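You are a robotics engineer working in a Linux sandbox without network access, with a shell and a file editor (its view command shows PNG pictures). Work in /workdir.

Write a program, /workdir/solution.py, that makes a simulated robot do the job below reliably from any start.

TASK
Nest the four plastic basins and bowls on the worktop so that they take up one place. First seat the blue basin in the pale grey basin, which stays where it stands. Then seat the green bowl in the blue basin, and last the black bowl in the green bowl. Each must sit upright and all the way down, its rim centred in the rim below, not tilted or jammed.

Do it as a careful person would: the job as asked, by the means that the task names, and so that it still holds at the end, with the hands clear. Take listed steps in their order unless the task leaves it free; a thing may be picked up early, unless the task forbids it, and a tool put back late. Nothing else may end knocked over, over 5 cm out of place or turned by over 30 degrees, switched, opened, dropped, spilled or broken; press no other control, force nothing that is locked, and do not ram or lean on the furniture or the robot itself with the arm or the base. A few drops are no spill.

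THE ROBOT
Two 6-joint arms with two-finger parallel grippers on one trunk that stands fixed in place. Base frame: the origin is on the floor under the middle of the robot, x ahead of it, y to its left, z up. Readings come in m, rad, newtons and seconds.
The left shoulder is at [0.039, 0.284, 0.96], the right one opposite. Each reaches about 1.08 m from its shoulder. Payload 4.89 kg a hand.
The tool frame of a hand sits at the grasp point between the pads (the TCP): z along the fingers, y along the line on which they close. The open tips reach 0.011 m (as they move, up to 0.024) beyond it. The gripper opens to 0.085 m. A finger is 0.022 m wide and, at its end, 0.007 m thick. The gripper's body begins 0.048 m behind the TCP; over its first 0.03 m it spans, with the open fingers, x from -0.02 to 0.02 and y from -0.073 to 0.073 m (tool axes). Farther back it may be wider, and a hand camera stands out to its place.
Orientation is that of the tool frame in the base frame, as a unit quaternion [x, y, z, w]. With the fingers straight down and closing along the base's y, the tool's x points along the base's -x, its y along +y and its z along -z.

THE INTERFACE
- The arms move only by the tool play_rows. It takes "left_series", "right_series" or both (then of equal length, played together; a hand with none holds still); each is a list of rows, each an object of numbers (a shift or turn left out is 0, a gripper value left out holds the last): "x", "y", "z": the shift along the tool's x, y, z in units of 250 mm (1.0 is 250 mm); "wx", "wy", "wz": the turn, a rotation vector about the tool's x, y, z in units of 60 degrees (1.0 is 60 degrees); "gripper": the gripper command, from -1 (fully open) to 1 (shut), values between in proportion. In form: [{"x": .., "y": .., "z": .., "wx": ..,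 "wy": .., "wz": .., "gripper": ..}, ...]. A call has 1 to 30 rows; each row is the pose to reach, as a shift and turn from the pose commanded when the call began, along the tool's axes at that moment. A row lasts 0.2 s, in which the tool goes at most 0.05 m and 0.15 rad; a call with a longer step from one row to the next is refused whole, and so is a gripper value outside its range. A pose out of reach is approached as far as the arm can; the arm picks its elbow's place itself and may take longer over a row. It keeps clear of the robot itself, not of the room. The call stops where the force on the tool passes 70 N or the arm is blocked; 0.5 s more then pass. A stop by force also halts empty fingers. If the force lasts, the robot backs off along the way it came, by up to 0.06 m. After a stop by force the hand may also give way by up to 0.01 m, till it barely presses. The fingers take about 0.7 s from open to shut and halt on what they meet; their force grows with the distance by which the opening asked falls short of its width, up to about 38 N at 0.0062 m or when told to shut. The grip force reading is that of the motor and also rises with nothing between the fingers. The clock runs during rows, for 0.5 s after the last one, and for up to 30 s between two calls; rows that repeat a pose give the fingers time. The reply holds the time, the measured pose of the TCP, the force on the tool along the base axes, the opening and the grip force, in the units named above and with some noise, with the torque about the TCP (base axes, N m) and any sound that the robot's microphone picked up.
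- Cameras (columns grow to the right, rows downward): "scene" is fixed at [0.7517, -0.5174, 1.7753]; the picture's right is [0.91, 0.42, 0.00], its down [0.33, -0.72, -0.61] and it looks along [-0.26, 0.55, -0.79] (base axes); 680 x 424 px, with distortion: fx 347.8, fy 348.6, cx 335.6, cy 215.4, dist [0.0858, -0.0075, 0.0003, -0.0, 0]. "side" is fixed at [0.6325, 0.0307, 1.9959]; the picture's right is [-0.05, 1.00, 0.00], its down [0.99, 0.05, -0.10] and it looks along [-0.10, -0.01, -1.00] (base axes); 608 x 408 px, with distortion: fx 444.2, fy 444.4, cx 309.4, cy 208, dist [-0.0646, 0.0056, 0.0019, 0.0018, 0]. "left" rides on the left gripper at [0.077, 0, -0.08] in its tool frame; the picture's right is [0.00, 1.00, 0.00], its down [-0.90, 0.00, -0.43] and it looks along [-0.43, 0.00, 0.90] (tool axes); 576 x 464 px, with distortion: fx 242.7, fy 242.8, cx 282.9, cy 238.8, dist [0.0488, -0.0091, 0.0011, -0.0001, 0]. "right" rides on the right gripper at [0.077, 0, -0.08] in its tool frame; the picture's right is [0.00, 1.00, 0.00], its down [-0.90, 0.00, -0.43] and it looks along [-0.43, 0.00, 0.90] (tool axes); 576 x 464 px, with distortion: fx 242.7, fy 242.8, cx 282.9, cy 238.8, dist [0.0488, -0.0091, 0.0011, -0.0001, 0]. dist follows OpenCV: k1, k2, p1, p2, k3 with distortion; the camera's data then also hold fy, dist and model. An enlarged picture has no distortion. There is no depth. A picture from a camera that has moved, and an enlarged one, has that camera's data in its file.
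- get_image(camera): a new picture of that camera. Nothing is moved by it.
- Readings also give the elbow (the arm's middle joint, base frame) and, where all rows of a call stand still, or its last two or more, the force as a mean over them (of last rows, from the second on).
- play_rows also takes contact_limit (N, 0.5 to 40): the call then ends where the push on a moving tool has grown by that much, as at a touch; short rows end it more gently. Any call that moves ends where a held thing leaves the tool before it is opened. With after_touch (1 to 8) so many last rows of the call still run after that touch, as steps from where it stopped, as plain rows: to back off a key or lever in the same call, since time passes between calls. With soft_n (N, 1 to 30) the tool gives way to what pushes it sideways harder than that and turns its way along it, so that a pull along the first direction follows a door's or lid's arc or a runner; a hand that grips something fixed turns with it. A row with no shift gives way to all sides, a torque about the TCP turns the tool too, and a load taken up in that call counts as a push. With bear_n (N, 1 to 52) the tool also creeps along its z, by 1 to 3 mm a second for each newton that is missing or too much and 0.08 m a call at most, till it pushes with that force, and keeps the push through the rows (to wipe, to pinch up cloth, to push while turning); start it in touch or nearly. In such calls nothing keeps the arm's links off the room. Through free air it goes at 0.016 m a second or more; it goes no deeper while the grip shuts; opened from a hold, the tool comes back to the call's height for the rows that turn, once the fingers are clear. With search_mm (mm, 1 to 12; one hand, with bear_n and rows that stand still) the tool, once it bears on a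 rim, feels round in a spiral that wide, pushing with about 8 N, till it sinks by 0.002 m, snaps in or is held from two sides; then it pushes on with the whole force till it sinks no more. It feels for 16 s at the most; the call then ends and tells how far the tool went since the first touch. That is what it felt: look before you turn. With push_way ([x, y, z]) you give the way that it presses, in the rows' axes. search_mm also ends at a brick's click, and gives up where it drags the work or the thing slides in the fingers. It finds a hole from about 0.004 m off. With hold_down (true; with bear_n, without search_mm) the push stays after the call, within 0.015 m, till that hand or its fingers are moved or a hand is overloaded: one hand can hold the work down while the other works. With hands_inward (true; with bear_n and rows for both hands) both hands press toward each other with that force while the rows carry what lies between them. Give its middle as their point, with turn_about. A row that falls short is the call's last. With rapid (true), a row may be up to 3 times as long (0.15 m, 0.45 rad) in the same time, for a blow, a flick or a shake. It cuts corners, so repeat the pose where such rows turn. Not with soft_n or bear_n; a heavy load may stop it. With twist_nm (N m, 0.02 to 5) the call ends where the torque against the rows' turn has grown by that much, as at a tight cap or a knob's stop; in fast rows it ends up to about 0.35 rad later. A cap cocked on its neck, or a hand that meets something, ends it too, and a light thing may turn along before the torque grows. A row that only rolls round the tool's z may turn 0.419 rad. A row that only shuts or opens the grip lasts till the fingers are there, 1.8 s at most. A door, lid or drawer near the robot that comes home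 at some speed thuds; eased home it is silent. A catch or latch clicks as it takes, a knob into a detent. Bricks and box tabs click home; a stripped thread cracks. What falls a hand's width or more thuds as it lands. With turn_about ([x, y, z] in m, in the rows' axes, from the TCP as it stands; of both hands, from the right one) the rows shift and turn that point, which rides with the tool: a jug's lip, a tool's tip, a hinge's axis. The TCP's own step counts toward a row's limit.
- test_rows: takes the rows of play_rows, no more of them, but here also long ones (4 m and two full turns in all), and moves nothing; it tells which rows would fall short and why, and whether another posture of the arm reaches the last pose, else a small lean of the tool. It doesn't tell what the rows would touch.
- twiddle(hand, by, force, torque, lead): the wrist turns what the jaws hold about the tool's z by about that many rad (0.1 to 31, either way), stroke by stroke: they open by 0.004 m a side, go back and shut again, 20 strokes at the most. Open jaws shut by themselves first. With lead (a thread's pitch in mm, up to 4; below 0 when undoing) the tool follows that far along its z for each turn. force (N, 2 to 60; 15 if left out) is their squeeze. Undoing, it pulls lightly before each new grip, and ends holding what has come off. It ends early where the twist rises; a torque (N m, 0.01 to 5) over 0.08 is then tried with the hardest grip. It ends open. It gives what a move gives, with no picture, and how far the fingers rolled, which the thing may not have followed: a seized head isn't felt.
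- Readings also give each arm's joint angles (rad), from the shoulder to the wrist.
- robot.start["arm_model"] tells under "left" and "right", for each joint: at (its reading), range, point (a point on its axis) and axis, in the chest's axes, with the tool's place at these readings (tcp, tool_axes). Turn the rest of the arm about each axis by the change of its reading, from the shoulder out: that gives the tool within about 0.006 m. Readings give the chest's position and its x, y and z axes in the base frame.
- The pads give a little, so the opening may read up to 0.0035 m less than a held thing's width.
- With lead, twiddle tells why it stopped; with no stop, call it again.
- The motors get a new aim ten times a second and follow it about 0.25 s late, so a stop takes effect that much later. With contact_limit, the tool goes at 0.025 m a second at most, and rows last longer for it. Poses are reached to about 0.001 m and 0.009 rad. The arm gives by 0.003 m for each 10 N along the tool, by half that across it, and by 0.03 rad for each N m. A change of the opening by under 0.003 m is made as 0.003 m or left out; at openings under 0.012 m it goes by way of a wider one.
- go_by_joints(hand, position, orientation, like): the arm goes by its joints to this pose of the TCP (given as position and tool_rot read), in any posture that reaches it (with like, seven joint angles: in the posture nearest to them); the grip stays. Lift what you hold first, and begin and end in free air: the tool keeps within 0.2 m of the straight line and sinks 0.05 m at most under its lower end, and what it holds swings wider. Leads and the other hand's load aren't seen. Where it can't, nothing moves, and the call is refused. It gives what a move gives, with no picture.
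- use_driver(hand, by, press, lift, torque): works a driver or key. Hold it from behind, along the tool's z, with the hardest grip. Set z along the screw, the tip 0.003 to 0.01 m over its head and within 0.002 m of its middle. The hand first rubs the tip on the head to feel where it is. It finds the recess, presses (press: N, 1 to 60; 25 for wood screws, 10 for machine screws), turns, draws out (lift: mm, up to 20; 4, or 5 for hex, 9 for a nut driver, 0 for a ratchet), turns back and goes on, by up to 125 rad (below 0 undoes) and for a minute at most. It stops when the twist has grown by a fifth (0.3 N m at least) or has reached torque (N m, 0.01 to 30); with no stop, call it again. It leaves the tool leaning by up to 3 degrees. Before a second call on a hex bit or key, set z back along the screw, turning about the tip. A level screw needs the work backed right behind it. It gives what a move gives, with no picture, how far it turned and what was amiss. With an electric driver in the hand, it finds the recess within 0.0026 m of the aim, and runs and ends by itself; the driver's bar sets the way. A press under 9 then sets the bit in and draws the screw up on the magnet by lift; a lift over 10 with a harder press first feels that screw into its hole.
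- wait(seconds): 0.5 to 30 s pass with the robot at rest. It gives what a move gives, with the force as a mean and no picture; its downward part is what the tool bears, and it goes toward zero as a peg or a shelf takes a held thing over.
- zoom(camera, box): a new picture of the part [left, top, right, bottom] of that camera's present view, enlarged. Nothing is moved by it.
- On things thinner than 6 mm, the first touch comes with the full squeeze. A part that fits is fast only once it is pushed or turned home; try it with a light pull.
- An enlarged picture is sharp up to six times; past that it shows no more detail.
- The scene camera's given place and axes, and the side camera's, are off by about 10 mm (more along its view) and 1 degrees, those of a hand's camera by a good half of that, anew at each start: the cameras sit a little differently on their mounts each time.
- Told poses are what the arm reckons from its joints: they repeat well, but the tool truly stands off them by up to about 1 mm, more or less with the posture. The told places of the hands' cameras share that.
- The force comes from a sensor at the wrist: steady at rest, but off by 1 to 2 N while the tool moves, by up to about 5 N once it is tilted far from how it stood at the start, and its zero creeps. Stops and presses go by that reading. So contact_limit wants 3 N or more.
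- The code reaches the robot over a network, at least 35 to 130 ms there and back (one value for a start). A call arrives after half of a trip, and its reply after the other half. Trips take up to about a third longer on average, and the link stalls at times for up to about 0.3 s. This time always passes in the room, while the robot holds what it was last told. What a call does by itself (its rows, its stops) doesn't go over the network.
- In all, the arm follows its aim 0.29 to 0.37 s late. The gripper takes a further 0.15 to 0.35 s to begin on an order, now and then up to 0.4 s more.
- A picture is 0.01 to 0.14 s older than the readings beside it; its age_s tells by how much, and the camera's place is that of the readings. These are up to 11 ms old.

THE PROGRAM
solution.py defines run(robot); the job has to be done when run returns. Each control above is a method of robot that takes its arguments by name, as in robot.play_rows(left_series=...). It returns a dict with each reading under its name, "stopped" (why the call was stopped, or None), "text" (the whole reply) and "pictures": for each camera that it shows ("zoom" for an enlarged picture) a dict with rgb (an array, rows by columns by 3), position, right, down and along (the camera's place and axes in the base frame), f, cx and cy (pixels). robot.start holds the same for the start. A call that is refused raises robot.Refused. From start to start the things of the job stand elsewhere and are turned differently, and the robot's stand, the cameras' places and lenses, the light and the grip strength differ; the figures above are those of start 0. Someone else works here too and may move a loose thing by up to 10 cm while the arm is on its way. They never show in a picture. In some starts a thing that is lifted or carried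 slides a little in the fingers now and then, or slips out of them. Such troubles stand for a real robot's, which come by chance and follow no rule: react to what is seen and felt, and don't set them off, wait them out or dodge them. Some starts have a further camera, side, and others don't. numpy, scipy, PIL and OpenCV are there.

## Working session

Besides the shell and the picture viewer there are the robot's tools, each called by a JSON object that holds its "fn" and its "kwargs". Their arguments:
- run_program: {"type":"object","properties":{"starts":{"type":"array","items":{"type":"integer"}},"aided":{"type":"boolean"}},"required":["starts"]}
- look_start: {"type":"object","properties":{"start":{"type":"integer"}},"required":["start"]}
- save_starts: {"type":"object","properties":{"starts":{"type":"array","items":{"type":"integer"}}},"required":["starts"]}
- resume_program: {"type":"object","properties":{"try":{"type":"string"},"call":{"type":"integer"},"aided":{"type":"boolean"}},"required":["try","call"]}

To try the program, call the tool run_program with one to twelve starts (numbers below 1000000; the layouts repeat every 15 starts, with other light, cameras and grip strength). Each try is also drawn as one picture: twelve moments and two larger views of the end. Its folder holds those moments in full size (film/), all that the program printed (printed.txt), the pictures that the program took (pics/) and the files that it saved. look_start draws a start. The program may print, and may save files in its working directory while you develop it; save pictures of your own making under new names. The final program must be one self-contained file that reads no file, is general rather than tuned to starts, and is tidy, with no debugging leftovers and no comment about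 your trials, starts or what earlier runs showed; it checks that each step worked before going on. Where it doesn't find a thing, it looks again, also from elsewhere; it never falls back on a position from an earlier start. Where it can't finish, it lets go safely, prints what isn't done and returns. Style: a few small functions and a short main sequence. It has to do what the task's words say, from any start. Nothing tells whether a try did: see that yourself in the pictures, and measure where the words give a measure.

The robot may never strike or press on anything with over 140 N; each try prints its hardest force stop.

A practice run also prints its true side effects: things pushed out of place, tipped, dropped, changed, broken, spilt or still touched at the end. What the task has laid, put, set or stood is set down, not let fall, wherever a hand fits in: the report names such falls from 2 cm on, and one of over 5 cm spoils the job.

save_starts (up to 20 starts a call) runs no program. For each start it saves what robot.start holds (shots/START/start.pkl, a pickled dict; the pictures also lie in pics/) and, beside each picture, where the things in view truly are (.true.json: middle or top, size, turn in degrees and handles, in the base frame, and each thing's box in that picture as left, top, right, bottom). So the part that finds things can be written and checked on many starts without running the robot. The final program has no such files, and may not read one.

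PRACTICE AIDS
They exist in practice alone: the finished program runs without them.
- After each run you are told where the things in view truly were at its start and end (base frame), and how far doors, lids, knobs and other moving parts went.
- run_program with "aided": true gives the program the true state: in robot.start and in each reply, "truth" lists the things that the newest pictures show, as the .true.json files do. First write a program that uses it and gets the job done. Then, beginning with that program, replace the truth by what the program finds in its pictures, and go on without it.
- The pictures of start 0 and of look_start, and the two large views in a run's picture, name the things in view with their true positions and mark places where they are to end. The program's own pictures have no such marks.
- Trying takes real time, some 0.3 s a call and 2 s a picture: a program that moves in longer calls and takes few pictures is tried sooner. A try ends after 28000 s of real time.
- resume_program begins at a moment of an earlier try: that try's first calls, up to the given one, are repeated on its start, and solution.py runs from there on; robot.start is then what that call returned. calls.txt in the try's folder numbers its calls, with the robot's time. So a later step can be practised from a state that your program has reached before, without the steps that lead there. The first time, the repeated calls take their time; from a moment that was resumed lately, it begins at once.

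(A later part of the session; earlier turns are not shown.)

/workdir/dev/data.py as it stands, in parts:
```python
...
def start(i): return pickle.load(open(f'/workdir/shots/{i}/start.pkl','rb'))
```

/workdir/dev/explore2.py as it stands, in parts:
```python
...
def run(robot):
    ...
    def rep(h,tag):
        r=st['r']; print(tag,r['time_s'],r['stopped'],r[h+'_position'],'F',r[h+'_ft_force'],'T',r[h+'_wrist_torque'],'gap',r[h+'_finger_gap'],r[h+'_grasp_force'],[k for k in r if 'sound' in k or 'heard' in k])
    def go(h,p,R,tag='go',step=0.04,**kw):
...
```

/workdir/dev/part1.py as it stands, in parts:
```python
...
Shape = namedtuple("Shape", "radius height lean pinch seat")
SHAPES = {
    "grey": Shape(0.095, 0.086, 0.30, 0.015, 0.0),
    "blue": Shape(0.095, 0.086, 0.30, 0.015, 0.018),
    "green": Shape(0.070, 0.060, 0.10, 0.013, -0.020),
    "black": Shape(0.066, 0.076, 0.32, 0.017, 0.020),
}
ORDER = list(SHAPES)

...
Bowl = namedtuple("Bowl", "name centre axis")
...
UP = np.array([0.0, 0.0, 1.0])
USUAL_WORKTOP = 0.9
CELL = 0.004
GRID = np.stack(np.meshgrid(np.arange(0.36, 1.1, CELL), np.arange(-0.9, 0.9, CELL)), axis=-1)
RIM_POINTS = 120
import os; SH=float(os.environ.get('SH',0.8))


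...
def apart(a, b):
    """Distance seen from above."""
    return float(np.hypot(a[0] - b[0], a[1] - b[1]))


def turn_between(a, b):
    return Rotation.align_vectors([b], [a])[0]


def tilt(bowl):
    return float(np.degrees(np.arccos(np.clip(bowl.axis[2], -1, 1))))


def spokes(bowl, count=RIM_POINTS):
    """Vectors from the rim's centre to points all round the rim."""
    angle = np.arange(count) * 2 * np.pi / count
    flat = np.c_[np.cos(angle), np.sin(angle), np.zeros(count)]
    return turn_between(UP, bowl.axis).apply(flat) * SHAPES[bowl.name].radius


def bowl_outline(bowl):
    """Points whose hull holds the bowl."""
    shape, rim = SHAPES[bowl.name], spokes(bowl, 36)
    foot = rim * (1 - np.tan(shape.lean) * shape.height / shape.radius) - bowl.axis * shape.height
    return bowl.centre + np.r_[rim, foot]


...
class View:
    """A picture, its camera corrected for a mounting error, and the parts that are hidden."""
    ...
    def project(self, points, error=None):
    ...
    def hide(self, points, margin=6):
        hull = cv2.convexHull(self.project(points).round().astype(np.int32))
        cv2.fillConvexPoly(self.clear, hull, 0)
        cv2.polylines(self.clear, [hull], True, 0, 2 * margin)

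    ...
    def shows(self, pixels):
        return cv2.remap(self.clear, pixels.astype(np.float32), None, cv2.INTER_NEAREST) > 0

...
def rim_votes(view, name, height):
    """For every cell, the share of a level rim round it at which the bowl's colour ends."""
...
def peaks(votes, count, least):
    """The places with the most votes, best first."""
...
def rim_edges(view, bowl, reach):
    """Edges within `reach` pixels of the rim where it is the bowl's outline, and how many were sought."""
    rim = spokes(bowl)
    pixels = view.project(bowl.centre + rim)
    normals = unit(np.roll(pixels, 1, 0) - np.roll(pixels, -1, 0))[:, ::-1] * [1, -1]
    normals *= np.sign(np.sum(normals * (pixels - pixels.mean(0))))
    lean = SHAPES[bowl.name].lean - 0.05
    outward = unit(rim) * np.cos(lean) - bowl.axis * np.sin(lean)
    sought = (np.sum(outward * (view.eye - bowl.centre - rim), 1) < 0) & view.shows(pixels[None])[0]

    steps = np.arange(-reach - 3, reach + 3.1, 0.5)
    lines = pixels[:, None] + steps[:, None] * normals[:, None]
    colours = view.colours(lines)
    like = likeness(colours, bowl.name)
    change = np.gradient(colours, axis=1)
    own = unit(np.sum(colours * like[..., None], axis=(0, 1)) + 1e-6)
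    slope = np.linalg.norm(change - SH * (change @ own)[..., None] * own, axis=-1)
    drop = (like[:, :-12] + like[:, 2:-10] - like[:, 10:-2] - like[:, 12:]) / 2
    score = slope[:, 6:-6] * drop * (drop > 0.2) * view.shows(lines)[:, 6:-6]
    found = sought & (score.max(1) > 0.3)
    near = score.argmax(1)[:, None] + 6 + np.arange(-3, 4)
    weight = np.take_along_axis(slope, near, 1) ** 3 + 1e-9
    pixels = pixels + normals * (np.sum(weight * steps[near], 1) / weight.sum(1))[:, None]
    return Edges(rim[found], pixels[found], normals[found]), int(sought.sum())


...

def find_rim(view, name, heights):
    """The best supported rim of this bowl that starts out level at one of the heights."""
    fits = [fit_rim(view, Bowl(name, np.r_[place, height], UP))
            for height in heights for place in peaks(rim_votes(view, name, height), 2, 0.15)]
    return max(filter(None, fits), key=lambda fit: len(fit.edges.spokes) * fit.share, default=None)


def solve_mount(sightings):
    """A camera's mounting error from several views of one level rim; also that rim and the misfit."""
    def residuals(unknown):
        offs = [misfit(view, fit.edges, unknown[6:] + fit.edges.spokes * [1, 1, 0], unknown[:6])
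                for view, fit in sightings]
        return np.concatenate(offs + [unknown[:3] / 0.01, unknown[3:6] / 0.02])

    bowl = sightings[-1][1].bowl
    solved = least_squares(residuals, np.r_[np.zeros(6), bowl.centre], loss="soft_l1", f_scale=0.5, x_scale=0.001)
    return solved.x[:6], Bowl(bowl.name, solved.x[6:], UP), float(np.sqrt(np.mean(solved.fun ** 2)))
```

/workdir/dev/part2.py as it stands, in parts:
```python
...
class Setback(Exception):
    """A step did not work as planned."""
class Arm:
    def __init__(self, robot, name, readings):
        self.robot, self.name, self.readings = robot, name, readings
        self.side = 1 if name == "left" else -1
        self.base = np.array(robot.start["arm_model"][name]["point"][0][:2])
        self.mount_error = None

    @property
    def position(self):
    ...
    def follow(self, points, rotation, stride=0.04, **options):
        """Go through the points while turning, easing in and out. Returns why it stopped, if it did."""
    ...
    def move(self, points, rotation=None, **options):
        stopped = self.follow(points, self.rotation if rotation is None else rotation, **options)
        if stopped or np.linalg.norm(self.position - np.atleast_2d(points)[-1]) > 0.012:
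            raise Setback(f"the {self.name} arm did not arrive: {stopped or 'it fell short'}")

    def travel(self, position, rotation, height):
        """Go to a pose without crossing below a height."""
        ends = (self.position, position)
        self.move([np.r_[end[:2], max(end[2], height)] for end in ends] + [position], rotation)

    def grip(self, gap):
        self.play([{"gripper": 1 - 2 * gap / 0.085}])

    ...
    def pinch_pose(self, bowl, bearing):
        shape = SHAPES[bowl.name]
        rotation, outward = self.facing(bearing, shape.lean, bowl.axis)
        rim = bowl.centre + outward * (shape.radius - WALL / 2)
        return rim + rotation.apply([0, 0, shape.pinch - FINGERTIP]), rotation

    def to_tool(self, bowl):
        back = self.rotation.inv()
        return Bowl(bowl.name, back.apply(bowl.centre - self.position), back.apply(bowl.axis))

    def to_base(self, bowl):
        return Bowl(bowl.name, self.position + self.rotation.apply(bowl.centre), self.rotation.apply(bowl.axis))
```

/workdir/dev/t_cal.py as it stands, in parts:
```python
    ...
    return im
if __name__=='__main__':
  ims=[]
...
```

View /workdir/dev/m.png

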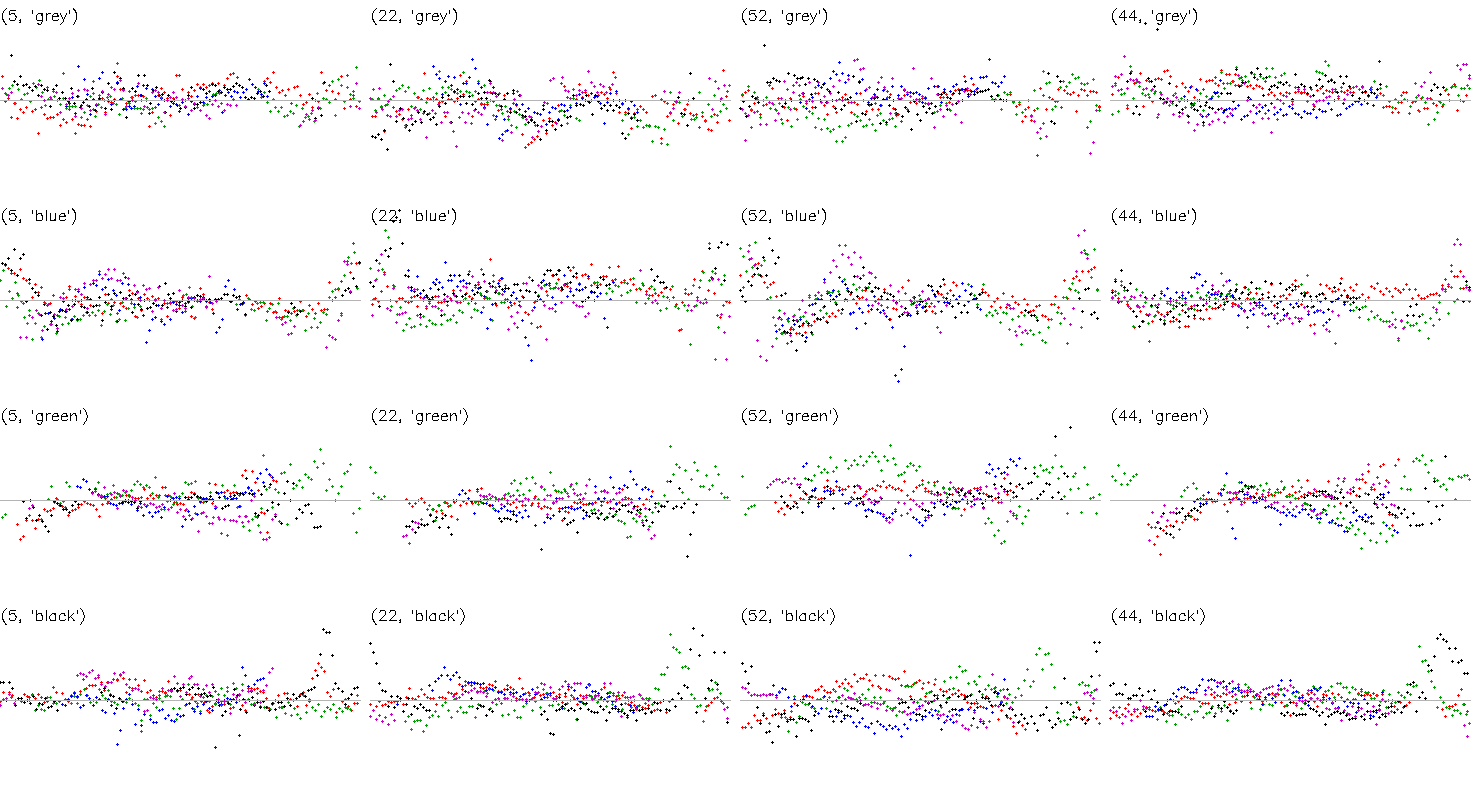

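```bash
cd /workdir/dev; python3 - <<'EOF'
s=open('part1.py').read()
s=s.replace("\nimport os; SH=float(os.environ.get('SH',0.8))","").replace("change - SH *","change - 0.8 *")
a=s.index('SHAPES = {'); b=s.index('ORDER =')
s=s[:a]+'''SHAPES = {
    "grey": Shape(0.0948, 0.0845, 0.30, 0.014, 0.0),
    "blue": Shape(0.0946, 0.0845, 0.30, 0.014, 0.018),
    "green": Shape(0.0695, 0.0588, 0.10, 0.012, -0.020),
    "black": Shape(0.0654, 0.0740, 0.32, 0.016, 0.019),
}
'''+s[b:]
s=s.replace("lean = SHAPES[bowl.name].lean - 0.05","lean = SHAPES[bowl.name].lean - 0.01")
s=s.replace('''USUAL_WORKTOP = 0.9
''','''DOWNWARD = Rotation.from_quat([0, 1, 0, 0])
USUAL_WORKTOP = 0.9      # where the search begins; the hand's camera then measures it
WALL = 0.003
FINGERTIP = 0.024        # how far the nearly shut fingers reach beyond the TCP
REACH = 0.89             # from an arm's base to the centre of a bowl that it can handle
''')
a=s.index('def find_rim'); b=s.index('def solve_mount')
s=s[:a]+'''def best(fits):
    return max(filter(None, fits), key=lambda fit: len(fit.edges.spokes) * fit.share, default=None)


def find_rim(view, name, near, heights, **slack):
    """The best supported rim of this bowl near a place, starting out level at one of the heights."""
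    nearby = np.linalg.norm(GRID - near[:2], axis=-1) < 0.2
    fits = [fit_rim(view, Bowl(name, np.r_[place, height], UP), **slack)
            for height in heights for place in peaks(rim_votes(view, name, height) * nearby, 2, 0.12)]
    return best(fit for fit in fits if fit and min(heights) - 0.03 < fit.bowl.centre[2] < max(heights) + 0.05)


def rough_places(views, name, height):
    """Where several cameras, each a few centimetres off, agree on seeing a bowl."""
    votes = sum(cv2.dilate(np.maximum(rim_votes(view, name, height), 0) ** 2, np.ones((7, 7))) for view in views)
    return [np.r_[place, height] for place in peaks(cv2.GaussianBlur(votes, (0, 0), 2), 3, 0.03)]


'''+s[b:]
open('part1.py','w').write(s)
s=open('part2.py').read()
s=s.replace('''        self.mount_error = None
''','''        self.mount_error = None
        self.held = None         # the bowl in the fingers, in the tool frame
''')
s+='''
    def reach_to(self, place):
        return apart(self.base, place)

    def park(self):
        place = np.array([0.38, 0.5 * self.side, 1.25])
        if np.linalg.norm(self.position - place) > 0.02:
            self.travel(place, DOWNWARD, 1.1)

    def check_hold(self):
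        if not 0.0012 < self.gap < 0.009:
            raise Setback(f"the {self.held.name} bowl is not in the {self.name} hand")

    def measure_held(self):
        """Measure how the bowl lies in the fingers. Returns the view with that bowl hidden."""
        self.check_hold()
        view, guess = self.view(), self.to_base(self.held)
        fit = fit_rim(view, guess, reaches=(24, 14, 8, 4, 3))
        if not fit or fit.share < 0.85:
            swings = Rotation.from_rotvec(0.2 * np.r_[np.eye(3), -np.eye(3)])
            fit = best([fit] + [fit_rim(view, self.to_base(Bowl(guess.name, swing.apply(self.held.centre),
                                                                swing.apply(self.held.axis))),
                                        reaches=(24, 24, 14, 8, 4, 3)) for swing in swings])
        if not fit:
            raise Setback(f"the {guess.name} bowl cannot be made out in the hand")
        self.held = self.to_tool(fit.bowl)
        view.hide(bowl_outline(fit.bowl))
        return view

    def holding_at(self, centre, rotation=None):
        """The tool's pose that holds the bowl upright with the centre of its rim at a point."""
        rotation = self.rotation if rotation is None else rotation
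        rotation = turn_between(rotation.apply(self.held.axis), UP) * rotation
        return centre - rotation.apply(self.held.centre), rotation

    def let_go(self):
        """Open just enough to clear the wall and draw the fingers out along it."""
        self.held = None
        self.grip(max(self.gap, 0.013))
        self.move(self.position - self.rotation.apply([0, 0, 0.06]), stride=0.02)
'''
open('part2.py','w').write(s)
EOF
cat > part3.py <<'EOF'


# ---------------------------------------------------------------- the job

class Job:
    def __init__(self, robot):
        self.robot = robot
        readings = dict(robot.start)
        self.arms = [Arm(robot, name, readings) for name in ("left", "right")]
        self.worktop = USUAL_WORKTOP
        self.known = {}          # each bowl as last seen
        self.stands = []         # places on the worktop where a bowl has been seen standing
        self.level = 1           # which bowl of ORDER is to be seated next
        self.disturbed = True    # the stack has to be checked before anything goes into it
        views = self.all_views(robot.start["pictures"])
        for name in ORDER:
            for place in rough_places(views, name, self.worktop + SHAPES[name].height)[:1]:
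                self.known[name] = Bowl(name, place, UP)

    @property
    def outer(self):
        """The bowl whose rim is the stack's outline."""
        return self.known[ORDER[min(self.level - 1, 1)]]

    @property
    def stacker(self):
        return min(self.arms, key=lambda arm: arm.reach_to(self.outer.centre))

    def all_views(self, pictures):
        hands = {arm.name: arm for arm in self.arms}
        return [hands[camera].view(picture) if camera in hands else View(picture)
                for camera, picture in pictures.items()]

    def arm_for(self, place):
        """The stacking arm if it reaches the place, else the nearer one; the other is parked."""
        nearer = min(self.arms, key=lambda arm: arm.reach_to(place))
        chosen = self.stacker if "grey" in self.known and self.stacker.reach_to(place) < REACH - 0.03 else nearer
        for arm in self.arms:
            if arm is not chosen:
                arm.park()
        return chosen

    # Looking

    def look(self, arm, place, swing=0.0, lean=0.25, out=0.08, up=0.12):
        """A view of a rim's place from above the side that faces the arm."""
        rotation, outward = arm.facing(arm.bearing(place) + swing, lean)
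        arm.travel(place + outward * out + UP * up, rotation, self.worktop + 0.16)
        if abs(arm.gap - 0.03) > 0.005:
            arm.grip(0.03)
        return arm.view()

    def calibrate(self, arm, bowl):
        """Find how the hand's camera is mounted, and the worktop's height, from views of a level bowl."""
        sightings = []
        for pose in 2 * [(0, 0.3, 0.1, 0.2), (-0.8, 0.1, 0.02, 0.14), (0, 0.5, 0.15, 0.1), (0.8, 0.2, 0.05, 0.12)]:
            view = self.look(arm, bowl.centre, *pose)
            fit = find_rim(view, bowl.name, bowl.centre, [bowl.centre[2]])
            if fit:
                bowl = fit.bowl
                sightings = sightings[-3:] + [(view, fit)]
            if len(sightings) == 4:
                error, solved, residual = solve_mount(sightings)
                if residual < 0.5:
                    if all(other.mount_error is None for other in self.arms):
                        self.worktop = solved.centre[2] - SHAPES[bowl.name].height
                    arm.mount_error = error
                    return solved
        raise Setback(f"the views of the {arm.name} hand's camera do not agree")

    def places_to_look(self, name):
        """Where the bowl was last, then wherever the cameras suggest as the hands stand elsewhere."""
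        height = self.worktop + SHAPES[name].height
        if name in self.known:
            yield self.known[name].centre
        for sideways in (0.5, 0.2):
            for arm in self.arms:
                arm.travel(np.array([0.55, sideways * arm.side, 1.3]), DOWNWARD, self.worktop + 0.2)
            pictures = {camera: self.robot.get_image(camera=camera)["pictures"][camera]
                        for camera in self.robot.start["pictures"]}
            for place in rough_places(self.all_views(pictures), name, height):
                if min(arm.reach_to(place) for arm in self.arms) < REACH + 0.05:
                    yield place

    def sight(self, view, name, place):
        """The bowl as a view shows it at or near a place, at any height that it may have come to."""
        standing = self.worktop + SHAPES[name].height
        fit = find_rim(view, name, place, [place[2]])
        if not fit or fit.share < 0.85:
            fit = best([fit, find_rim(view, name, place, standing + np.array([0, 0.025, 0.05]))])
        return fit and fit.bowl

    def follow_stack(self, view):
        """Take the stack's place from a view in which its outer rim shows. Returns whether it did."""
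        outer, slack = self.outer, dict(height_slack=0.0002, tilt_slack=0.002)
        fit = fit_rim(view, outer, **slack) or find_rim(view, outer.name, outer.centre, [outer.centre[2]], **slack)
        for name in ORDER[:self.level] if fit else []:
            bowl = self.known[name]
            self.known[name] = bowl._replace(centre=bowl.centre + (fit.bowl.centre - outer.centre) * [1, 1, 0])
        return bool(fit)

    def locate(self, name):
        """Measure a bowl from close by with the hand that would take it."""
        for place in self.places_to_look(name):
            for swing in (0.0, -0.6, 0.6):
                arm = self.arm_for(place)
                view = self.look(arm, place, swing)
                bowl = self.sight(view, name, place)
                if bowl and arm.mount_error is None:
                    place = self.calibrate(arm, bowl).centre
                elif bowl and apart(bowl.centre, place) > 0.04:
                    place = bowl.centre
                elif bowl:
                    self.known[name] = bowl
                    if self.level > 1 and apart(bowl.centre, self.outer.centre) < 0.2:
                        self.follow_stack(view)
                    if abs(bowl.centre[2] - SHAPES[name].height - self.worktop) < 0.005:
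                        self.stands.append(bowl.centre[:2])
                    return bowl
                elif swing:
                    break
        raise Missing(f"the {name} bowl is nowhere to be seen standing within reach")

    def in_stack(self, bowl):
        raised = bowl.centre[2] - SHAPES[bowl.name].height - self.worktop > 0.01
        return raised and apart(bowl.centre, self.outer.centre) < 0.13

    def is_seated(self, bowl):
        """Upright, all the way down and centred. A basin hides its twin, but fits it only when centred."""
        below = self.known[ORDER[self.level - 1]]
        high = bowl.centre[2] - below.centre[2] - SHAPES[bowl.name].seat
        centred = self.level == 1 or apart(bowl.centre, below.centre) < 0.004
        return tilt(bowl) < 2.5 and abs(high) < 0.004 and centred

    # Handling

    def others(self, name):
        return [bowl for bowl in self.known.values() if bowl.name != name]

    def pinch_side(self, arm, bowl):
        """Where to pinch: facing the arm, away from other bowls, and where a tilted rim is high."""
        def cost(swing):
            position, _ = arm.pinch_pose(bowl, arm.bearing(bowl.centre) + swing)
            room = min(abs(apart(position, other.centre) - SHAPES[other.name].radius)
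                       for other in self.others(bowl.name))
            return 0.008 * swing ** 2 - min(room, 0.05) - position[2]
        return arm.bearing(bowl.centre) + min(np.linspace(-1.2, 1.2, 13), key=cost)

    def pick(self, arm, bowl):
        """Pinch the bowl's wall, having seen it again from just above, and raise it a little."""
        arm.grip(0.018 if self.in_stack(bowl) else 0.03)
        bearing = self.pinch_side(arm, bowl)
        position, rotation = arm.pinch_pose(bowl, bearing)
        arm.travel(position - rotation.apply([0, 0, 0.06]), rotation, bowl.centre[2] + 0.06)
        fit = fit_rim(arm.view(), bowl, height_slack=0.001, tilt_slack=0.01)
        if not fit or apart(fit.bowl.centre, bowl.centre) > 0.01:
            raise Setback(f"the {bowl.name} bowl is no longer where it was")
        arm.move(*arm.pinch_pose(fit.bowl, bearing), stride=0.02, contact_limit=6)
        arm.held = arm.to_tool(fit.bowl)
        arm.grip(0)
        arm.check_hold()
        arm.move(arm.position + UP * 0.03, stride=0.015)
        arm.measure_held()

    def clear_height(self, name, place):
        """The lowest height for a carried bowl's rim at a place."""
        shape, foot = SHAPES[name], self.worktop + 0.035
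        for other in self.others(name):
            room = apart(place, other.centre) - SHAPES[other.name].radius - shape.radius - 0.03
            foot = max(foot, bowl_outline(other)[:, 2].max() + 0.025 - 0.8 * max(room, 0))
        return foot + shape.height

    def carry(self, arm, place):
        """Carry the held bowl, upright and clear of the others, till it is over a place."""
        bowl = arm.to_base(arm.held)
        rims = np.array([np.r_[point, self.clear_height(bowl.name, point)]
                         for point in np.linspace(bowl.centre[:2], place[:2], 20)])
        facing, _ = arm.facing(arm.bearing(place), SHAPES[bowl.name].lean)
        end, rotation = arm.holding_at(rims[-1], facing)
        arm.move(rims + np.linspace(arm.position - bowl.centre, end - rims[-1], 20), rotation, stride=0.03)

    def lower(self, arm, centre):
        """Lower the held bowl till it touches, and let go if that is where its rim should end."""
        touched = arm.follow(*arm.holding_at(centre - UP * 0.01), stride=0.006, contact_limit=3.5)
        arm.check_hold()
        bowl = self.known[arm.held.name] = arm.to_base(arm.held)
        if not touched or bowl.centre[2] - centre[2] > 0.01:
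            raise Setback(f"the {bowl.name} bowl did not come to rest where it should")
        arm.let_go()

    def seat(self, arm):
        """Centre the held bowl over the rim below, looking at both, and lower it in."""
        name = arm.held.name

        def goal(above_seat=0.0):
            return self.known[ORDER[self.level - 1]].centre + UP * (SHAPES[name].seat + above_seat)

        self.disturbed = True
        for _ in range(4):
            self.carry(arm, goal())
            if not self.follow_stack(arm.measure_held()):
                raise Setback("the stack is no longer where it was")
            if apart(arm.to_base(arm.held).centre, goal()) < 0.015:
                break
        arm.move(*arm.holding_at(np.r_[goal()[:2], self.clear_height(name, goal())]), stride=0.02)
        arm.move(*arm.holding_at(goal(0.015)), stride=0.02, contact_limit=5)
        arm.measure_held()
        arm.move(*arm.holding_at(goal(0.008)), stride=0.01, contact_limit=5)
        self.lower(arm, goal())

    def free_place(self, arm, name):
        """A place where a bowl has stood, now free, that this arm and the stacking arm both reach."""
        def cost(place):
            room = min(apart(place, other.centre) - SHAPES[other.name].radius for other in self.others(name))
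            reach = max(arm.reach_to(place), self.stacker.reach_to(place))
            return reach + 10 * max(0, SHAPES[name].radius + 0.04 - room)
        return min(self.stands, key=cost)

    def set_down(self, arm):
        name = arm.held.name
        centre = np.r_[self.free_place(arm, name), self.worktop + SHAPES[name].height]
        self.carry(arm, centre)
        arm.measure_held()
        self.lower(arm, centre)

    def advance(self):
        """Look at the bowl whose turn it is and do the one thing that brings it on."""
        if "grey" not in self.known or (self.level == 1 and self.stacker.mount_error is None):
            self.locate("grey")
        bowl = self.locate(ORDER[self.level])
        if self.in_stack(bowl) and self.is_seated(bowl):
            print(f"The {bowl.name} bowl is seated.")
            self.level, self.disturbed = self.level + 1, False
        elif self.disturbed and not self.in_stack(bowl):
            if self.level == 1:
                self.locate("grey")
            self.level, self.disturbed = max(1, self.level - 1), False
        else:
            arm = self.arm_for(bowl.centre)
            straight_in = arm is self.stacker and not self.in_stack(bowl)
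            self.pick(arm, bowl)
            self.seat(arm) if straight_in else self.set_down(arm)

    def recover(self):
        """After a setback, put down what is still held and get the fingers clear."""
        for arm in self.arms:
            if arm.held:
                self.known[arm.held.name] = arm.to_base(arm.held)
                try:
                    arm.check_hold()
                    self.set_down(arm)
                except Setback:
                    if arm.held and arm.gap > 0.0012:
                        arm.follow(arm.position - UP * 0.2, arm.rotation, contact_limit=4)
            if arm.held or arm.position[2] < self.worktop + 0.14:
                arm.let_go()


class Missing(Exception):
    """A bowl cannot be found."""


def run(robot):
    job = Job(robot)
    job.disturbed = False
    try:
        for _ in range(30):
            try:
                job.advance()
            except Setback as setback:
                print("Trying again:", setback)
                job.recover()
            if job.level == len(ORDER):
                break
    except (Missing, Setback, robot.Refused) as trouble:
        print("Stopping:", trouble)
    for arm in job.arms:
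        arm.park()
    for name, below in zip(ORDER[job.level:], ORDER[job.level - 1:]):
        print(f"Not done: the {name} bowl is not seated in the {below} one.")
EOF
cat > debug.py <<'EOF'


# ---- development logging
import pickle as _pk, time as _time
_L=open('log.txt','w'); _S={'truth':None,'t':0,'n':0,'views':[]}
def _log(*a): print('%6.1f'%_S['t'],*a,file=_L,flush=True)
def _b(b): return b and '%s %s tilt %.1f'%(b.name,(b.centre*1000).round(1).tolist(),tilt(b))
def _tr(name=None):
    T=_S['truth']
    if not T: return ''
    if isinstance(T,dict): T=T.get('things',T)
    return ' | '+'; '.join('%s %s t%s'%({.086:'basin',.06:'green',.076:'black'}.get(t['size'][2]),[round(x*1000) for x in t['centre']],t['tilt']) for t in T if 'centre' in t and ('bowl' in t['name'] or 'basin' in t['name']) and (name is None or abs(t['size'][2]-SHAPES[name].height)<0.004))
def _wrap(cls,m,post):
    f=getattr(cls,m)
    def g(self,*a,**k):
        try: r=f(self,*a,**k)
        except Exception as e:
            _log('!!',m,repr(e)[:200]); raise
        post(self,r,*a,**k); return r
    setattr(cls,m,g)
def _play(s,r,rows,**k):
    R=s.readings; _S['t']=R['time_s']
    snd=[l for l in R['text'].split('\n') if 'sound' in l or 'heard' in l or 'thud' in l]
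    if r or snd or len(rows)==1: _log('   play',s.name,len(rows),(s.position*1000).round(1).tolist(),'gap',s.gap,'F',R[s.name+'_ft_force'],(r or '')[:110],snd)
_wrap(Arm,'play',_play)
def _mh(s,r):
    b=s.to_base(s.held); rim=s.held.centre+spokes(s.held,360); p=rim[np.hypot(rim[:,0],rim[:,1]).argmin()]
    _log(' held',_b(b),'mid',((b.centre-b.axis*(SHAPES[b.name].height/2-.0008))*1000).round(1).tolist(),'depth %.1f y %.1f'%((FINGERTIP-p[2])*1000,p[1]*1000),_tr(b.name))
_wrap(Arm,'measure_held',_mh)
_wrap(Job,'locate',lambda s,r,n:_log('located',_b(r),'| outer',_b(s.outer),_tr()))
_wrap(Job,'calibrate',lambda s,r,a,b:_log('calibrated',a.name,(a.mount_error*1000).round(1).tolist(),_b(r),'top %.4f'%s.worktop))
_wrap(Job,'follow_stack',lambda s,r,v:_log(' stack',r,_b(s.outer),_tr('blue')))
_wrap(Job,'is_seated',lambda s,r,b,*a:_log('SEATED?',r,b.name,'tilt %.1f high %.1f off %.1f'%(tilt(b),1000*(b.centre[2]-s.known[ORDER[ORDER.index(b.name)-1]].centre[2]-SHAPES[b.name].seat),1000*apart(b.centre,s.known[ORDER[ORDER.index(b.name)-1]].centre))))
for _m in ('pick','seat','set_down','recover','carry'): _wrap(Job,_m,lambda s,r,*a,_m=_m:_log(_m,'done'))
_fr=fit_rim
def fit_rim(view,guess,**k):
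    r=_fr(view,guess,**k)
    if not any(v is view for v in _S['views']): _S['views'].append(view); view.fits=[]; view.t=_S['t']
    view.fits.append((tuple(guess),k,r and (tuple(r.bowl),r.edges.pixels,r.share),np.packbits(view.clear)))
    return r
_run=run
class _R:
    def __init__(s,r): s.r=r; s.start=r.start; s.Refused=r.Refused
    def __getattr__(s,n): return getattr(s.r,n)
    def get_image(s,**k):
        r=s.r.get_image(**k); _S['truth']=r.get('truth'); return r
def run(robot):
    t=_time.process_time()
    try: _run(_R(robot))
    finally:
        _log('end cpu %.1f'%(_time.process_time()-t))
        _pk.dump([(v.t,v.picture,v.error,v.fits) for v in _S['views']],open('views.pkl','wb'))
EOF
cat part1.py part2.py part3.py debug.py > ../solution.py; python3 -m py_compile ../solution.py
```

```text
(no output)
```

{"fn": "run_program", "kwargs": {"starts": [0,5], "aided": true}}

```text
start 0: the program ran to its end; ended at 401 s after 258 calls; force stops 0; side effects: none; picture: runs/007_start0/film.png
truly, at the start (base frame, m): mixing basin middle [0.623, 0.122, 0.943], turned 104.0 degrees; mixing basin top [0.602, 0.39, 0.904], turned 145.0 degrees; plastic bowl middle [0.608, -0.12, 0.93], turned -77.0 degrees; mixing basin top [0.623, 0.122, 0.904], turned 104.0 degrees; plastic bowl middle [0.594, -0.3, 0.938], turned 88.0 degrees; mint bowl top [0.608, -0.12, 0.904], turned -77.0 degrees; mixing basin middle [0.602, 0.39, 0.943], turned 145.0 degrees; tongs middle [0.825, 0.285, 0.915], turned -87.0 degrees
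truly, at the end (base frame, m): mixing basin middle [0.59, 0.391, 0.962], turned 131.0 degrees; mixing basin top [0.59, 0.391, 0.904], turned 145.0 degrees; plastic bowl middle [0.591, 0.391, 0.955], turned -48.0 degrees; mixing basin top [0.59, 0.391, 0.923], turned 131.0 degrees; plastic bowl middle [0.594, 0.392, 0.967], turned 144.0 degrees; mint bowl top [0.592, 0.391, 0.929], turned -48.0 degrees; mixing basin middle [0.59, 0.391, 0.943], turned 145.0 degrees
truly, parts that move: top left kitchen bench drawer slides from 0 (shut) to 635 (open) mm: 0 at the start, 0 to 0 on the way, 0 at the end; second left kitchen bench drawer slides from 0 (shut) to 635 (open) mm: 0 at the start, 0 to 0 on the way, 0 at the end
The blue bowl is seated.
Trying again: the green bowl is no longer where it was
Trying again: the green bowl cannot be made out in the hand
The blue bowl is seated.
The green bowl is seated.
Trying again: the black bowl is no longer where it was
Trying again: the black bowl is no longer where it was
Trying again: the black bowl is no longer where it was
Trying again: the black bowl is no longer where it was
Trying again: the black bowl is no longer where it was
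Trying again: the black bowl is no longer where it was
Trying again: the black bowl is no longer where it was
Trying again: the black bowl is no longer where it was
Trying again: the black bowl is no longer where it was
Trying again: the black bowl is no longer where it was
Trying again: the black bowl is no longer where it was
Trying again: the black bowl is no longer where it was
Trying again: the black bowl is no longer where it was
Trying again: the black bowl is no longer where it was
Trying again: the black bowl is no longer where it was
Trying again: the black bowl is no longer where it was
Trying again: the black bowl is no longer where it was
Trying again: the black bowl is no longer where it was
Trying again: the black bowl is no longer where it was
Trying again: the black bowl is no longer where it was
Not done: the black bowl is not seated in the green one.

start 5: the program ran to its end; ended at 485 s after 324 calls; force stops 0; side effects: none; picture: runs/007_start5/film.png
truly, at the start (base frame, m): mixing basin middle [0.718, 0.041, 0.943], turned 110.0 degrees; mixing basin top [0.748, 0.334, 0.904], turned 22.0 degrees; plastic bowl middle [0.709, -0.371, 0.93], turned -42.0 degrees; mixing basin top [0.718, 0.041, 0.904], turned 110.0 degrees; plastic bowl middle [0.768, -0.575, 0.938], turned 89.0 degrees; mint bowl top [0.709, -0.371, 0.904], turned -42.0 degrees
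truly, at the end (base frame, m): mixing basin middle [0.764, 0.356, 0.962], turned 132.0 degrees; mixing basin top [0.763, 0.356, 0.904], turned 26.0 degrees; plastic bowl middle [0.764, 0.356, 0.955], turned 14.0 degrees; mixing basin top [0.764, 0.356, 0.923], turned 132.0 degrees; plastic bowl middle [0.721, 0.041, 0.938], turned 135.0 degrees; mint bowl top [0.766, 0.356, 0.929], turned 14.0 degrees
truly, parts that move: top left kitchen bench drawer slides from 0 (shut) to 635 (open) mm: 0 at the start, 0 to 0 on the way, 0 at the end; second left kitchen bench drawer slides from 0 (shut) to 635 (open) mm: 0 at the start, 0 to 0 on the way, 0 at the end; left hot plate heat dial turns from 210 (shut) to 0 (open) degrees: 210 at the start, 210 to 210 on the way, 210 at the end; kettle switch turns from 0 (shut) to 14 (open) degrees: 0 at the start, 0 to 0 on the way, 0 at the end; top right kitchen bench drawer slides from 0 (shut) to 635 (open) mm: 0 at the start, 0 to 0 on the way, 0 at the end
left hand): the force on the tool changed by as much as was asked; the commanded pose now lies on the row's line, as far along as the tool got
Trying again: the left arm did not arrive: stopped in row 3 (left hand): the force on the tool changed by as much as was asked; the commanded pose now lies on the row's line, as far along as the tool got
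Trying again: the left arm did not arrive: stopped in row 3 (left hand): the force on the tool changed by as much as was asked; the commanded pose now lies on the row's line, as far along as the tool got
Trying again: the left arm did not arrive: stopped in row 3 (left hand): the force on the tool changed by as much as was asked; the commanded pose now lies on the row's line, as far along as the tool got
Trying again: the left arm did not arrive: stopped in row 3 (left hand): the force on the tool changed by as much as was asked; the commanded pose now lies on the row's line, as far along as the tool got
Trying again: the left arm did not arrive: stopped in row 3 (left hand): the force on the tool changed by as much as was asked; the commanded pose now lies on the row's line, as far along as the tool got
Trying again: the left arm did not arrive: stopped in row 3 (left hand): the force on the tool changed by as much as was asked; the commanded pose now lies on the row's line, as far along as the tool got
Trying again: the left arm did not arrive: stopped in row 3 (left hand): the force on the tool changed by as much as was asked; the commanded pose now lies on the row's line, as far along as the tool got
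Trying again: the left arm did not arrive: stopped in row 3 (left hand): the force on the tool changed by as much as was asked; the commanded pose now lies on the row's line, as far along as the tool got
Trying again: the left arm did not arrive: stopped in row 3 (left hand): the force on the tool changed by as much as was asked; the commanded pose now lies on the row's line, as far along as the tool got
Trying again: the left arm did not arrive: stopped in row 3 (left hand): the force on the tool changed by as much as was asked; the commanded pose now lies on the row's line, as far along as the tool got
Trying again: the left arm did not arrive: stopped in row 3 (left hand): the force on the tool changed by as much as was asked; the commanded pose now lies on the row's line, as far along as the tool got
Not done: the green bowl is not seated in the blue one.
Not done: the black bowl is not seated in the green one.
```

```bash
cd /workdir/runs; cut -c1-230 007_start0/log.txt | grep -v "play.*\[\]$" | head -62; echo; grep -v "play.* 1 .*\[\]$" 007_start5/log.txt | cut -c1-200 | sed -n 14,50p
```

```text
  23.2 calibrated left [-1.5, -1.0, -5.7, 6.5, 3.5, -0.1] grey [601.8, 390.1, 982.9] tilt 0.0 top 0.8984
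  27.8 located grey [602.1, 389.9, 982.5] tilt 0.3 | outer grey [602.1, 389.9, 982.5] tilt 0.3  | basin [623, 122, 943] t0; green [608, -120, 930] t0; black [594, -300, 938] t0; basin [602, 390, 943] t0
  31.5 located blue [623.6, 121.7, 981.9] tilt 0.2 | outer grey [602.1, 389.9, 982.5] tilt 0.3  | basin [623, 122, 943] t0; green [608, -120, 930] t0; black [594, -300, 938] t0; basin [602, 390, 943] t0
  41.4  held blue [624.3, 126.9, 1009.9] tilt 0.8 mid [623.8, 126.6, 968.5] depth 14.5 y 3.3  | basin [622, 127, 972] t1; basin [602, 390, 943] t0
  41.4 pick done
  45.6 carry done
  45.6  held blue [605.5, 389.2, 1091.1] tilt 1.1 mid [605.3, 390.0, 1049.7] depth 13.1 y 0.7  | basin [600, 390, 1054] t0; basin [602, 390, 943] t0
  45.6  stack True grey [602.6, 390.2, 982.5] tilt 0.3  | basin [600, 390, 1054] t0; basin [602, 390, 943] t0
  51.2  held blue [599.9, 391.1, 1016.6] tilt 0.9 mid [600.0, 390.5, 975.1] depth 15.1 y 2.4  | basin [598, 390, 978] t1; basin [602, 390, 943] t0
  57.8 seat done
  60.8 located blue [600.1, 390.0, 1000.3] tilt 0.9 | outer grey [602.6, 390.2, 982.5] tilt 0.3  | basin [600, 390, 962] t0; green [608, -120, 930] t0; black [594, -300, 938] t0; basin [600, 390, 943] t0
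  60.8 SEATED? True blue tilt 0.9 high -0.1 off 2.4
  65.9 located green [608.4, -120.6, 957.0] tilt 0.5 | outer blue [600.1, 390.0, 1000.3] tilt 0.9  | basin [600, 390, 962] t0; green [608, -120, 930] t0; black [594, -300, 938] t0
  68.6 !! pick Setback('the green bowl is no longer where it was')
  71.8 recover done
  75.8 located green [668.6, -135.0, 958.1] tilt 0.5 | outer blue [600.1, 390.0, 1000.3] tilt 0.9  | basin [600, 390, 962] t0; green [669, -134, 930] t0; black [594, -300, 938] t0
  86.7  held green [666.0, -137.2, 985.7] tilt 0.7 mid [666.3, -137.1, 957.1] depth 10.8 y 2.0  | green [665, -136, 960] t0
  86.7 pick done
  95.1 carry done
  95.1  held green [607.1, 390.0, 1082.1] tilt 2.1 mid [607.0, 391.0, 1053.5] depth 7.5 y -4.4  | green [599, 390, 1060] t1
  95.1  stack True blue [601.5, 390.0, 1000.3] tilt 0.9  | basin [600, 390, 962] t0; basin [600, 390, 943] t0
 101.3 !! measure_held Setback('the green bowl cannot be made out in the hand')
 101.3 !! seat Setback('the green bowl cannot be made out in the hand')
 106.3 carry done
 106.3  held green [620.1, 123.9, 1028.5] tilt 1.6 mid [619.9, 123.1, 999.9] depth 9.4 y -0.4  | green [616, 125, 1004] t3
 114.7 set_down done
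 117.7 recover done
 120.4 located green [619.8, 123.2, 957.0] tilt 0.5 | outer blue [601.5, 390.0, 1000.3] tilt 0.9  | basin [599, 391, 962] t1; green [620, 123, 930] t0; black [594, -300, 938] t0; basin [598, 391, 943] t0
 123.6 located blue [597.8, 390.7, 1001.5] tilt 1.1 | outer grey [603.9, 390.2, 982.5] tilt 0.3  | basin [599, 391, 962] t1; green [620, 123, 930] t0; black [594, -300, 938] t0; basin [598, 391, 943] t0
 123.6 SEATED? True blue tilt 1.1 high 1.1 off 6.1
 127.0 located green [619.5, 123.2, 956.7] tilt 0.7 | outer blue [597.8, 390.7, 1001.5] tilt 1.1  | basin [599, 391, 962] t1; green [620, 123, 930] t0; black [594, -300, 938] t0; basin [598, 391, 943] t0
 136.4  held green [612.6, 119.5, 988.3] tilt 0.7 mid [612.4, 119.8, 959.7] depth 15.0 y 4.7  | green [614, 119, 960] t1
 136.4 pick done
 140.9 carry done
 140.9  held green [602.3, 389.6, 1084.5] tilt 1.8 mid [602.6, 390.4, 1055.9] depth 11.2 y -0.4  | green [599, 390, 1059] t1
 140.9  stack True blue [599.2, 390.9, 1001.5] tilt 1.1  | basin [599, 391, 962] t1; basin [598, 391, 943] t0
 147.1  held green [595.6, 391.5, 998.2] tilt 1.0 mid [595.8, 391.1, 969.6] depth 13.0 y 3.2  | green [595, 391, 971] t1
 153.6 seat done
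 156.4  stack True blue [593.2, 391.4, 1001.5] tilt 1.1  | basin [594, 391, 962] t1; basin [594, 392, 943] t0
 156.4 located green [594.3, 391.4, 983.1] tilt 0.1 | outer blue [593.2, 391.4, 1001.5] tilt 1.1  | basin [594, 391, 962] t1; green [594, 391, 955] t0; black [594, -300, 938] t0; basin [594, 392, 943] t0
 156.4 SEATED? True green tilt 0.1 high 1.6 off 1.1
 180.2 calibrated right [9.7, 3.0, -2.7, -5.5, -1.4, 10.8] black [594.2, -300.2, 974.8] tilt 0.0 top 0.8984
 185.0 located black [594.1, -299.9, 974.8] tilt 0.3 | outer blue [593.2, 391.4, 1001.5] tilt 1.1  | basin [594, 391, 962] t1; green [594, 391, 955] t0; black [594, -300, 938] t0; basin [594, 392, 943] t0
 195.8  held black [593.7, -299.9, 1003.1] tilt 1.4 mid [594.5, -300.3, 966.9] depth 13.6 y -1.5  | black [592, -300, 968] t0
 195.8 pick done
 198.8 carry done
 198.8  held black [606.3, -121.4, 1008.1] tilt 0.3 mid [606.2, -121.2, 971.9] depth 15.6 y -3.4  | black [606, -121, 972] t1
 205.3 set_down done
 215.9 located black [608.1, -121.4, 971.8] tilt 0.1 | outer blue [593.2, 391.4, 1001.5] tilt 1.1  | basin [594, 391, 962] t1; green [594, 391, 955] t0; black [607, -121, 938] t0
 225.8  held black [608.3, -121.7, 1001.1] tilt 0.4 mid [608.5, -121.7, 964.9] depth 16.1 y 1.7  | black [607, -120, 968] t0
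 225.8 pick done
 232.4 carry done
 232.4  held black [590.5, 391.1, 1105.3] tilt 0.7 mid [590.0, 391.1, 1069.1] depth 20.1 y 4.8  | black [593, 391, 1069] t0
 232.4  stack True blue [593.8, 392.0, 1001.5] tilt 1.1  | basin [594, 391, 962] t1; basin [594, 392, 943] t0
 238.4  held black [597.0, 391.8, 1017.0] tilt 0.5 mid [596.7, 391.8, 980.8] depth 19.6 y 3.1  | black [598, 392, 982] t0
 246.0 seat done
 249.0  stack True blue [589.5, 391.3, 1001.5] tilt 1.1  | basin [590, 391, 962] t1; basin [590, 391, 943] t0
 249.0 located black [583.8, 388.5, 1003.6] tilt 11.0 | outer blue [589.5, 391.3, 1001.5] tilt 1.1  | basin [590, 391, 962] t1; green [591, 391, 955] t3; black [594, 392, 967] t3; basin [590, 391, 943] t0
 249.0 SEATED? False black tilt 11.0 high 1.5 off 7.3
 253.0 !! pick Setback('the black bowl is no longer where it was')
 253.0 recover done
 256.6  stack True blue [589.1, 391.1, 1001.5] tilt 1.1  | basin [590, 391, 962] t1; basin [590, 391, 943] t0

  81.3 calibrated right [0.3, -2.6, -9.6, -4.4, 12.4, -6.4] green [709.1, -371.4, 961.0] tilt 0.0 top 0.8997
  86.1 located green [708.2, -370.7, 961.2] tilt 0.4 | outer blue [748.4, 334.3, 1003.2] tilt 0.3  | basin [748, 334, 962] t0; green [709, -371, 930] t0; black [768, -575, 938] t0
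  96.4  held green [707.9, -370.1, 990.0] tilt 0.8 mid [708.1, -370.4, 961.4] depth 11.8 y -2.2  | green [707, -370, 960] t0
  96.4 pick done
 101.8 carry done
 101.8  held green [716.1, 38.9, 1008.7] tilt 1.0 mid [715.8, 39.3, 980.1] depth 13.5 y -4.5  | green [717, 40, 977] t1
 105.4    play right 17 [664.2, 1.4, 972.4] gap 0.0028 F [-0.1, 0.4, 0.5] stopped in row 13 (right hand): the force on the tool changed by as much as was asked; the commanded pose now  []
 108.6 set_down done
 119.9 located green [717.8, 40.6, 959.5] tilt 0.2 | outer blue [748.4, 334.3, 1003.2] tilt 0.3  | basin [748, 334, 962] t0; green [719, 41, 930] t0; black [768, -575, 938] t0; basin [748, 334, 943] t
 129.2  held green [712.6, 36.9, 989.6] tilt 0.7 mid [712.7, 37.2, 961.0] depth 13.4 y 3.6  | green [714, 38, 960] t1
 129.2 pick done
 133.7 carry done
 133.7  held green [749.5, 334.3, 1085.2] tilt 0.6 mid [749.6, 334.6, 1056.6] depth 12.0 y 1.4  | green [748, 335, 1057] t0
 133.7  stack True blue [748.0, 333.7, 1003.2] tilt 0.3  | basin [748, 334, 962] t0; basin [748, 334, 943] t0
 139.6  held green [746.3, 333.6, 999.8] tilt 0.9 mid [746.3, 333.2, 971.2] depth 13.5 y 3.4  | green [747, 334, 971] t1
 142.6    play left 6 [682.1, 347.0, 995.0] gap 0.0028 F [0.2, 0.3, 0.0] stopped in row 4 (left hand): the force on the tool changed by as much as was asked; the commanded pose now li []
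 145.8 seat done
 148.4  stack True blue [744.0, 335.1, 1003.2] tilt 0.3  | basin [744, 335, 962] t0; basin [743, 336, 943] t0
 148.4 located green [743.8, 335.0, 984.6] tilt 0.4 | outer blue [744.0, 335.1, 1003.2] tilt 0.3  | basin [744, 335, 962] t0; green [744, 335, 955] t0; black [768, -575, 938] t0; basin [743, 336, 943]
 148.4 SEATED? True green tilt 0.4 high 1.4 off 0.3
 159.9 located black [767.7, -575.3, 976.0] tilt 0.3 | outer blue [744.0, 335.1, 1003.2] tilt 0.3  | basin [744, 335, 962] t0; green [744, 335, 955] t0; black [768, -575, 938] t0
 169.3  held black [769.7, -572.3, 1004.1] tilt 2.3 mid [770.0, -573.8, 967.9] depth 14.0 y -0.8  | black [767, -572, 968] t1
 169.3 pick done
 177.1 carry done
 177.1  held black [717.5, 39.8, 1018.4] tilt 0.2 mid [717.4, 39.9, 982.2] depth 14.3 y -1.0  | black [715, 39, 982] t1
 180.6    play right 16 [664.9, -1.1, 983.6] gap 0.0028 F [-0.3, 0.3, 0.7] stopped in row 13 (right hand): the force on the tool changed by as much as was asked; the commanded pose now  []
 183.8 set_down done
 194.8 located black [714.7, 38.7, 974.7] tilt 0.4 | outer blue [744.0, 335.1, 1003.2] tilt 0.3  | basin [744, 335, 962] t0; green [744, 335, 955] t0; black [715, 39, 938] t0; basin [743, 336, 943] t0
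 204.2  held black [711.9, 35.1, 1003.2] tilt 2.4 mid [713.0, 36.1, 967.0] depth 14.6 y 2.2  | black [712, 37, 968] t2
 204.2 pick done
 208.7 carry done
 208.7  held black [742.9, 334.9, 1102.2] tilt 0.0 mid [742.9, 334.9, 1066.0] depth 15.0 y 2.7  | black [742, 335, 1066] t1
 208.7  stack True blue [743.9, 335.0, 1003.2] tilt 0.3  | basin [744, 335, 962] t0; basin [743, 336, 943] t0
 214.4  held black [726.0, 315.1, 1030.9] tilt 3.4 mid [724.7, 316.8, 994.7] depth 32.5 y 5.4  | black [743, 336, 983] t1
 217.5    play left 7 [695.6, 365.7, 1009.2] gap 0.0028 F [-0.1, 0.3, 0.9] stopped in row 7 (left hand): the force on the tool changed by as much as was asked; the commanded pose now li []
 217.5 !! seat Setback("the left arm did not arrive: stopped in row 7 (left hand): the force on the tool changed by as much as was asked; the commanded pose now lies on the row's line, as far along as
 222.6 carry done
```

```bash
cd /workdir/dev; cat > show.py <<'EOF'
import pickle,sys,cv2,numpy as np
from part1 import *
def tile(t,p,err,fits,sc=1.0):
    v=View(p,err); im=cv2.resize(p['rgb'][...,::-1],None,fx=2,fy=2,interpolation=cv2.INTER_CUBIC)
    im=(255*(im/255.)**0.75).astype(np.uint8)
    done=set()
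    for g,k,r,cl in sorted(fits,key=lambda f:-(len(f[2][1])*f[2][2] if f[2] else 0)):
        if g[0] in done: continue
        done.add(g[0])
        b=Bowl(*(r[0] if r else g))
        if len(done)==1 and cl is not None:
            m=np.unpackbits(cl)[:v.clear.size].reshape(v.clear.shape); cs,_=cv2.findContours(cv2.resize(m,None,fx=2,fy=2),cv2.RETR_LIST,cv2.CHAIN_APPROX_NONE); cv2.drawContours(im,cs,-1,(255,255,255),1)
        for q in v.project(b.centre+spokes(b,60)): cv2.circle(im,tuple((q*2+.5).round().astype(int)),2,(0,255,255) if r else (255,0,255),-1)
        if r:
            for q in r[1]: cv2.circle(im,tuple((q*2+.5).round().astype(int)),2,(0,0,255),-1)
    cv2.putText(im,'%.1f'%t,(10,40),0,1.2,(255,255,255),2)
    return cv2.resize(im,(int(576*sc),int(464*sc)),interpolation=cv2.INTER_AREA)
if __name__=='__main__':
    ims=[]
    for a in sys.argv[1:]:
        run,ts=a.split(':'); V=pickle.load(open(f'../runs/{run}/views.pkl','rb'))
        for t in ts.split(','): ims.append(tile(*min(V,key=lambda v:abs(v[0]-float(t)))))
    while len(ims)%3: ims.append(ims[0]*0)
    cv2.imwrite('m.png',np.vstack([np.hstack(ims[i:i+3]) for i in range(0,len(ims),3)]))
EOF
python3 show.py 007_start0:45.6,68.6,95.1,101.3,232.4,238.4,249,253 007_start5:214.4
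```

```text
(no output)
```

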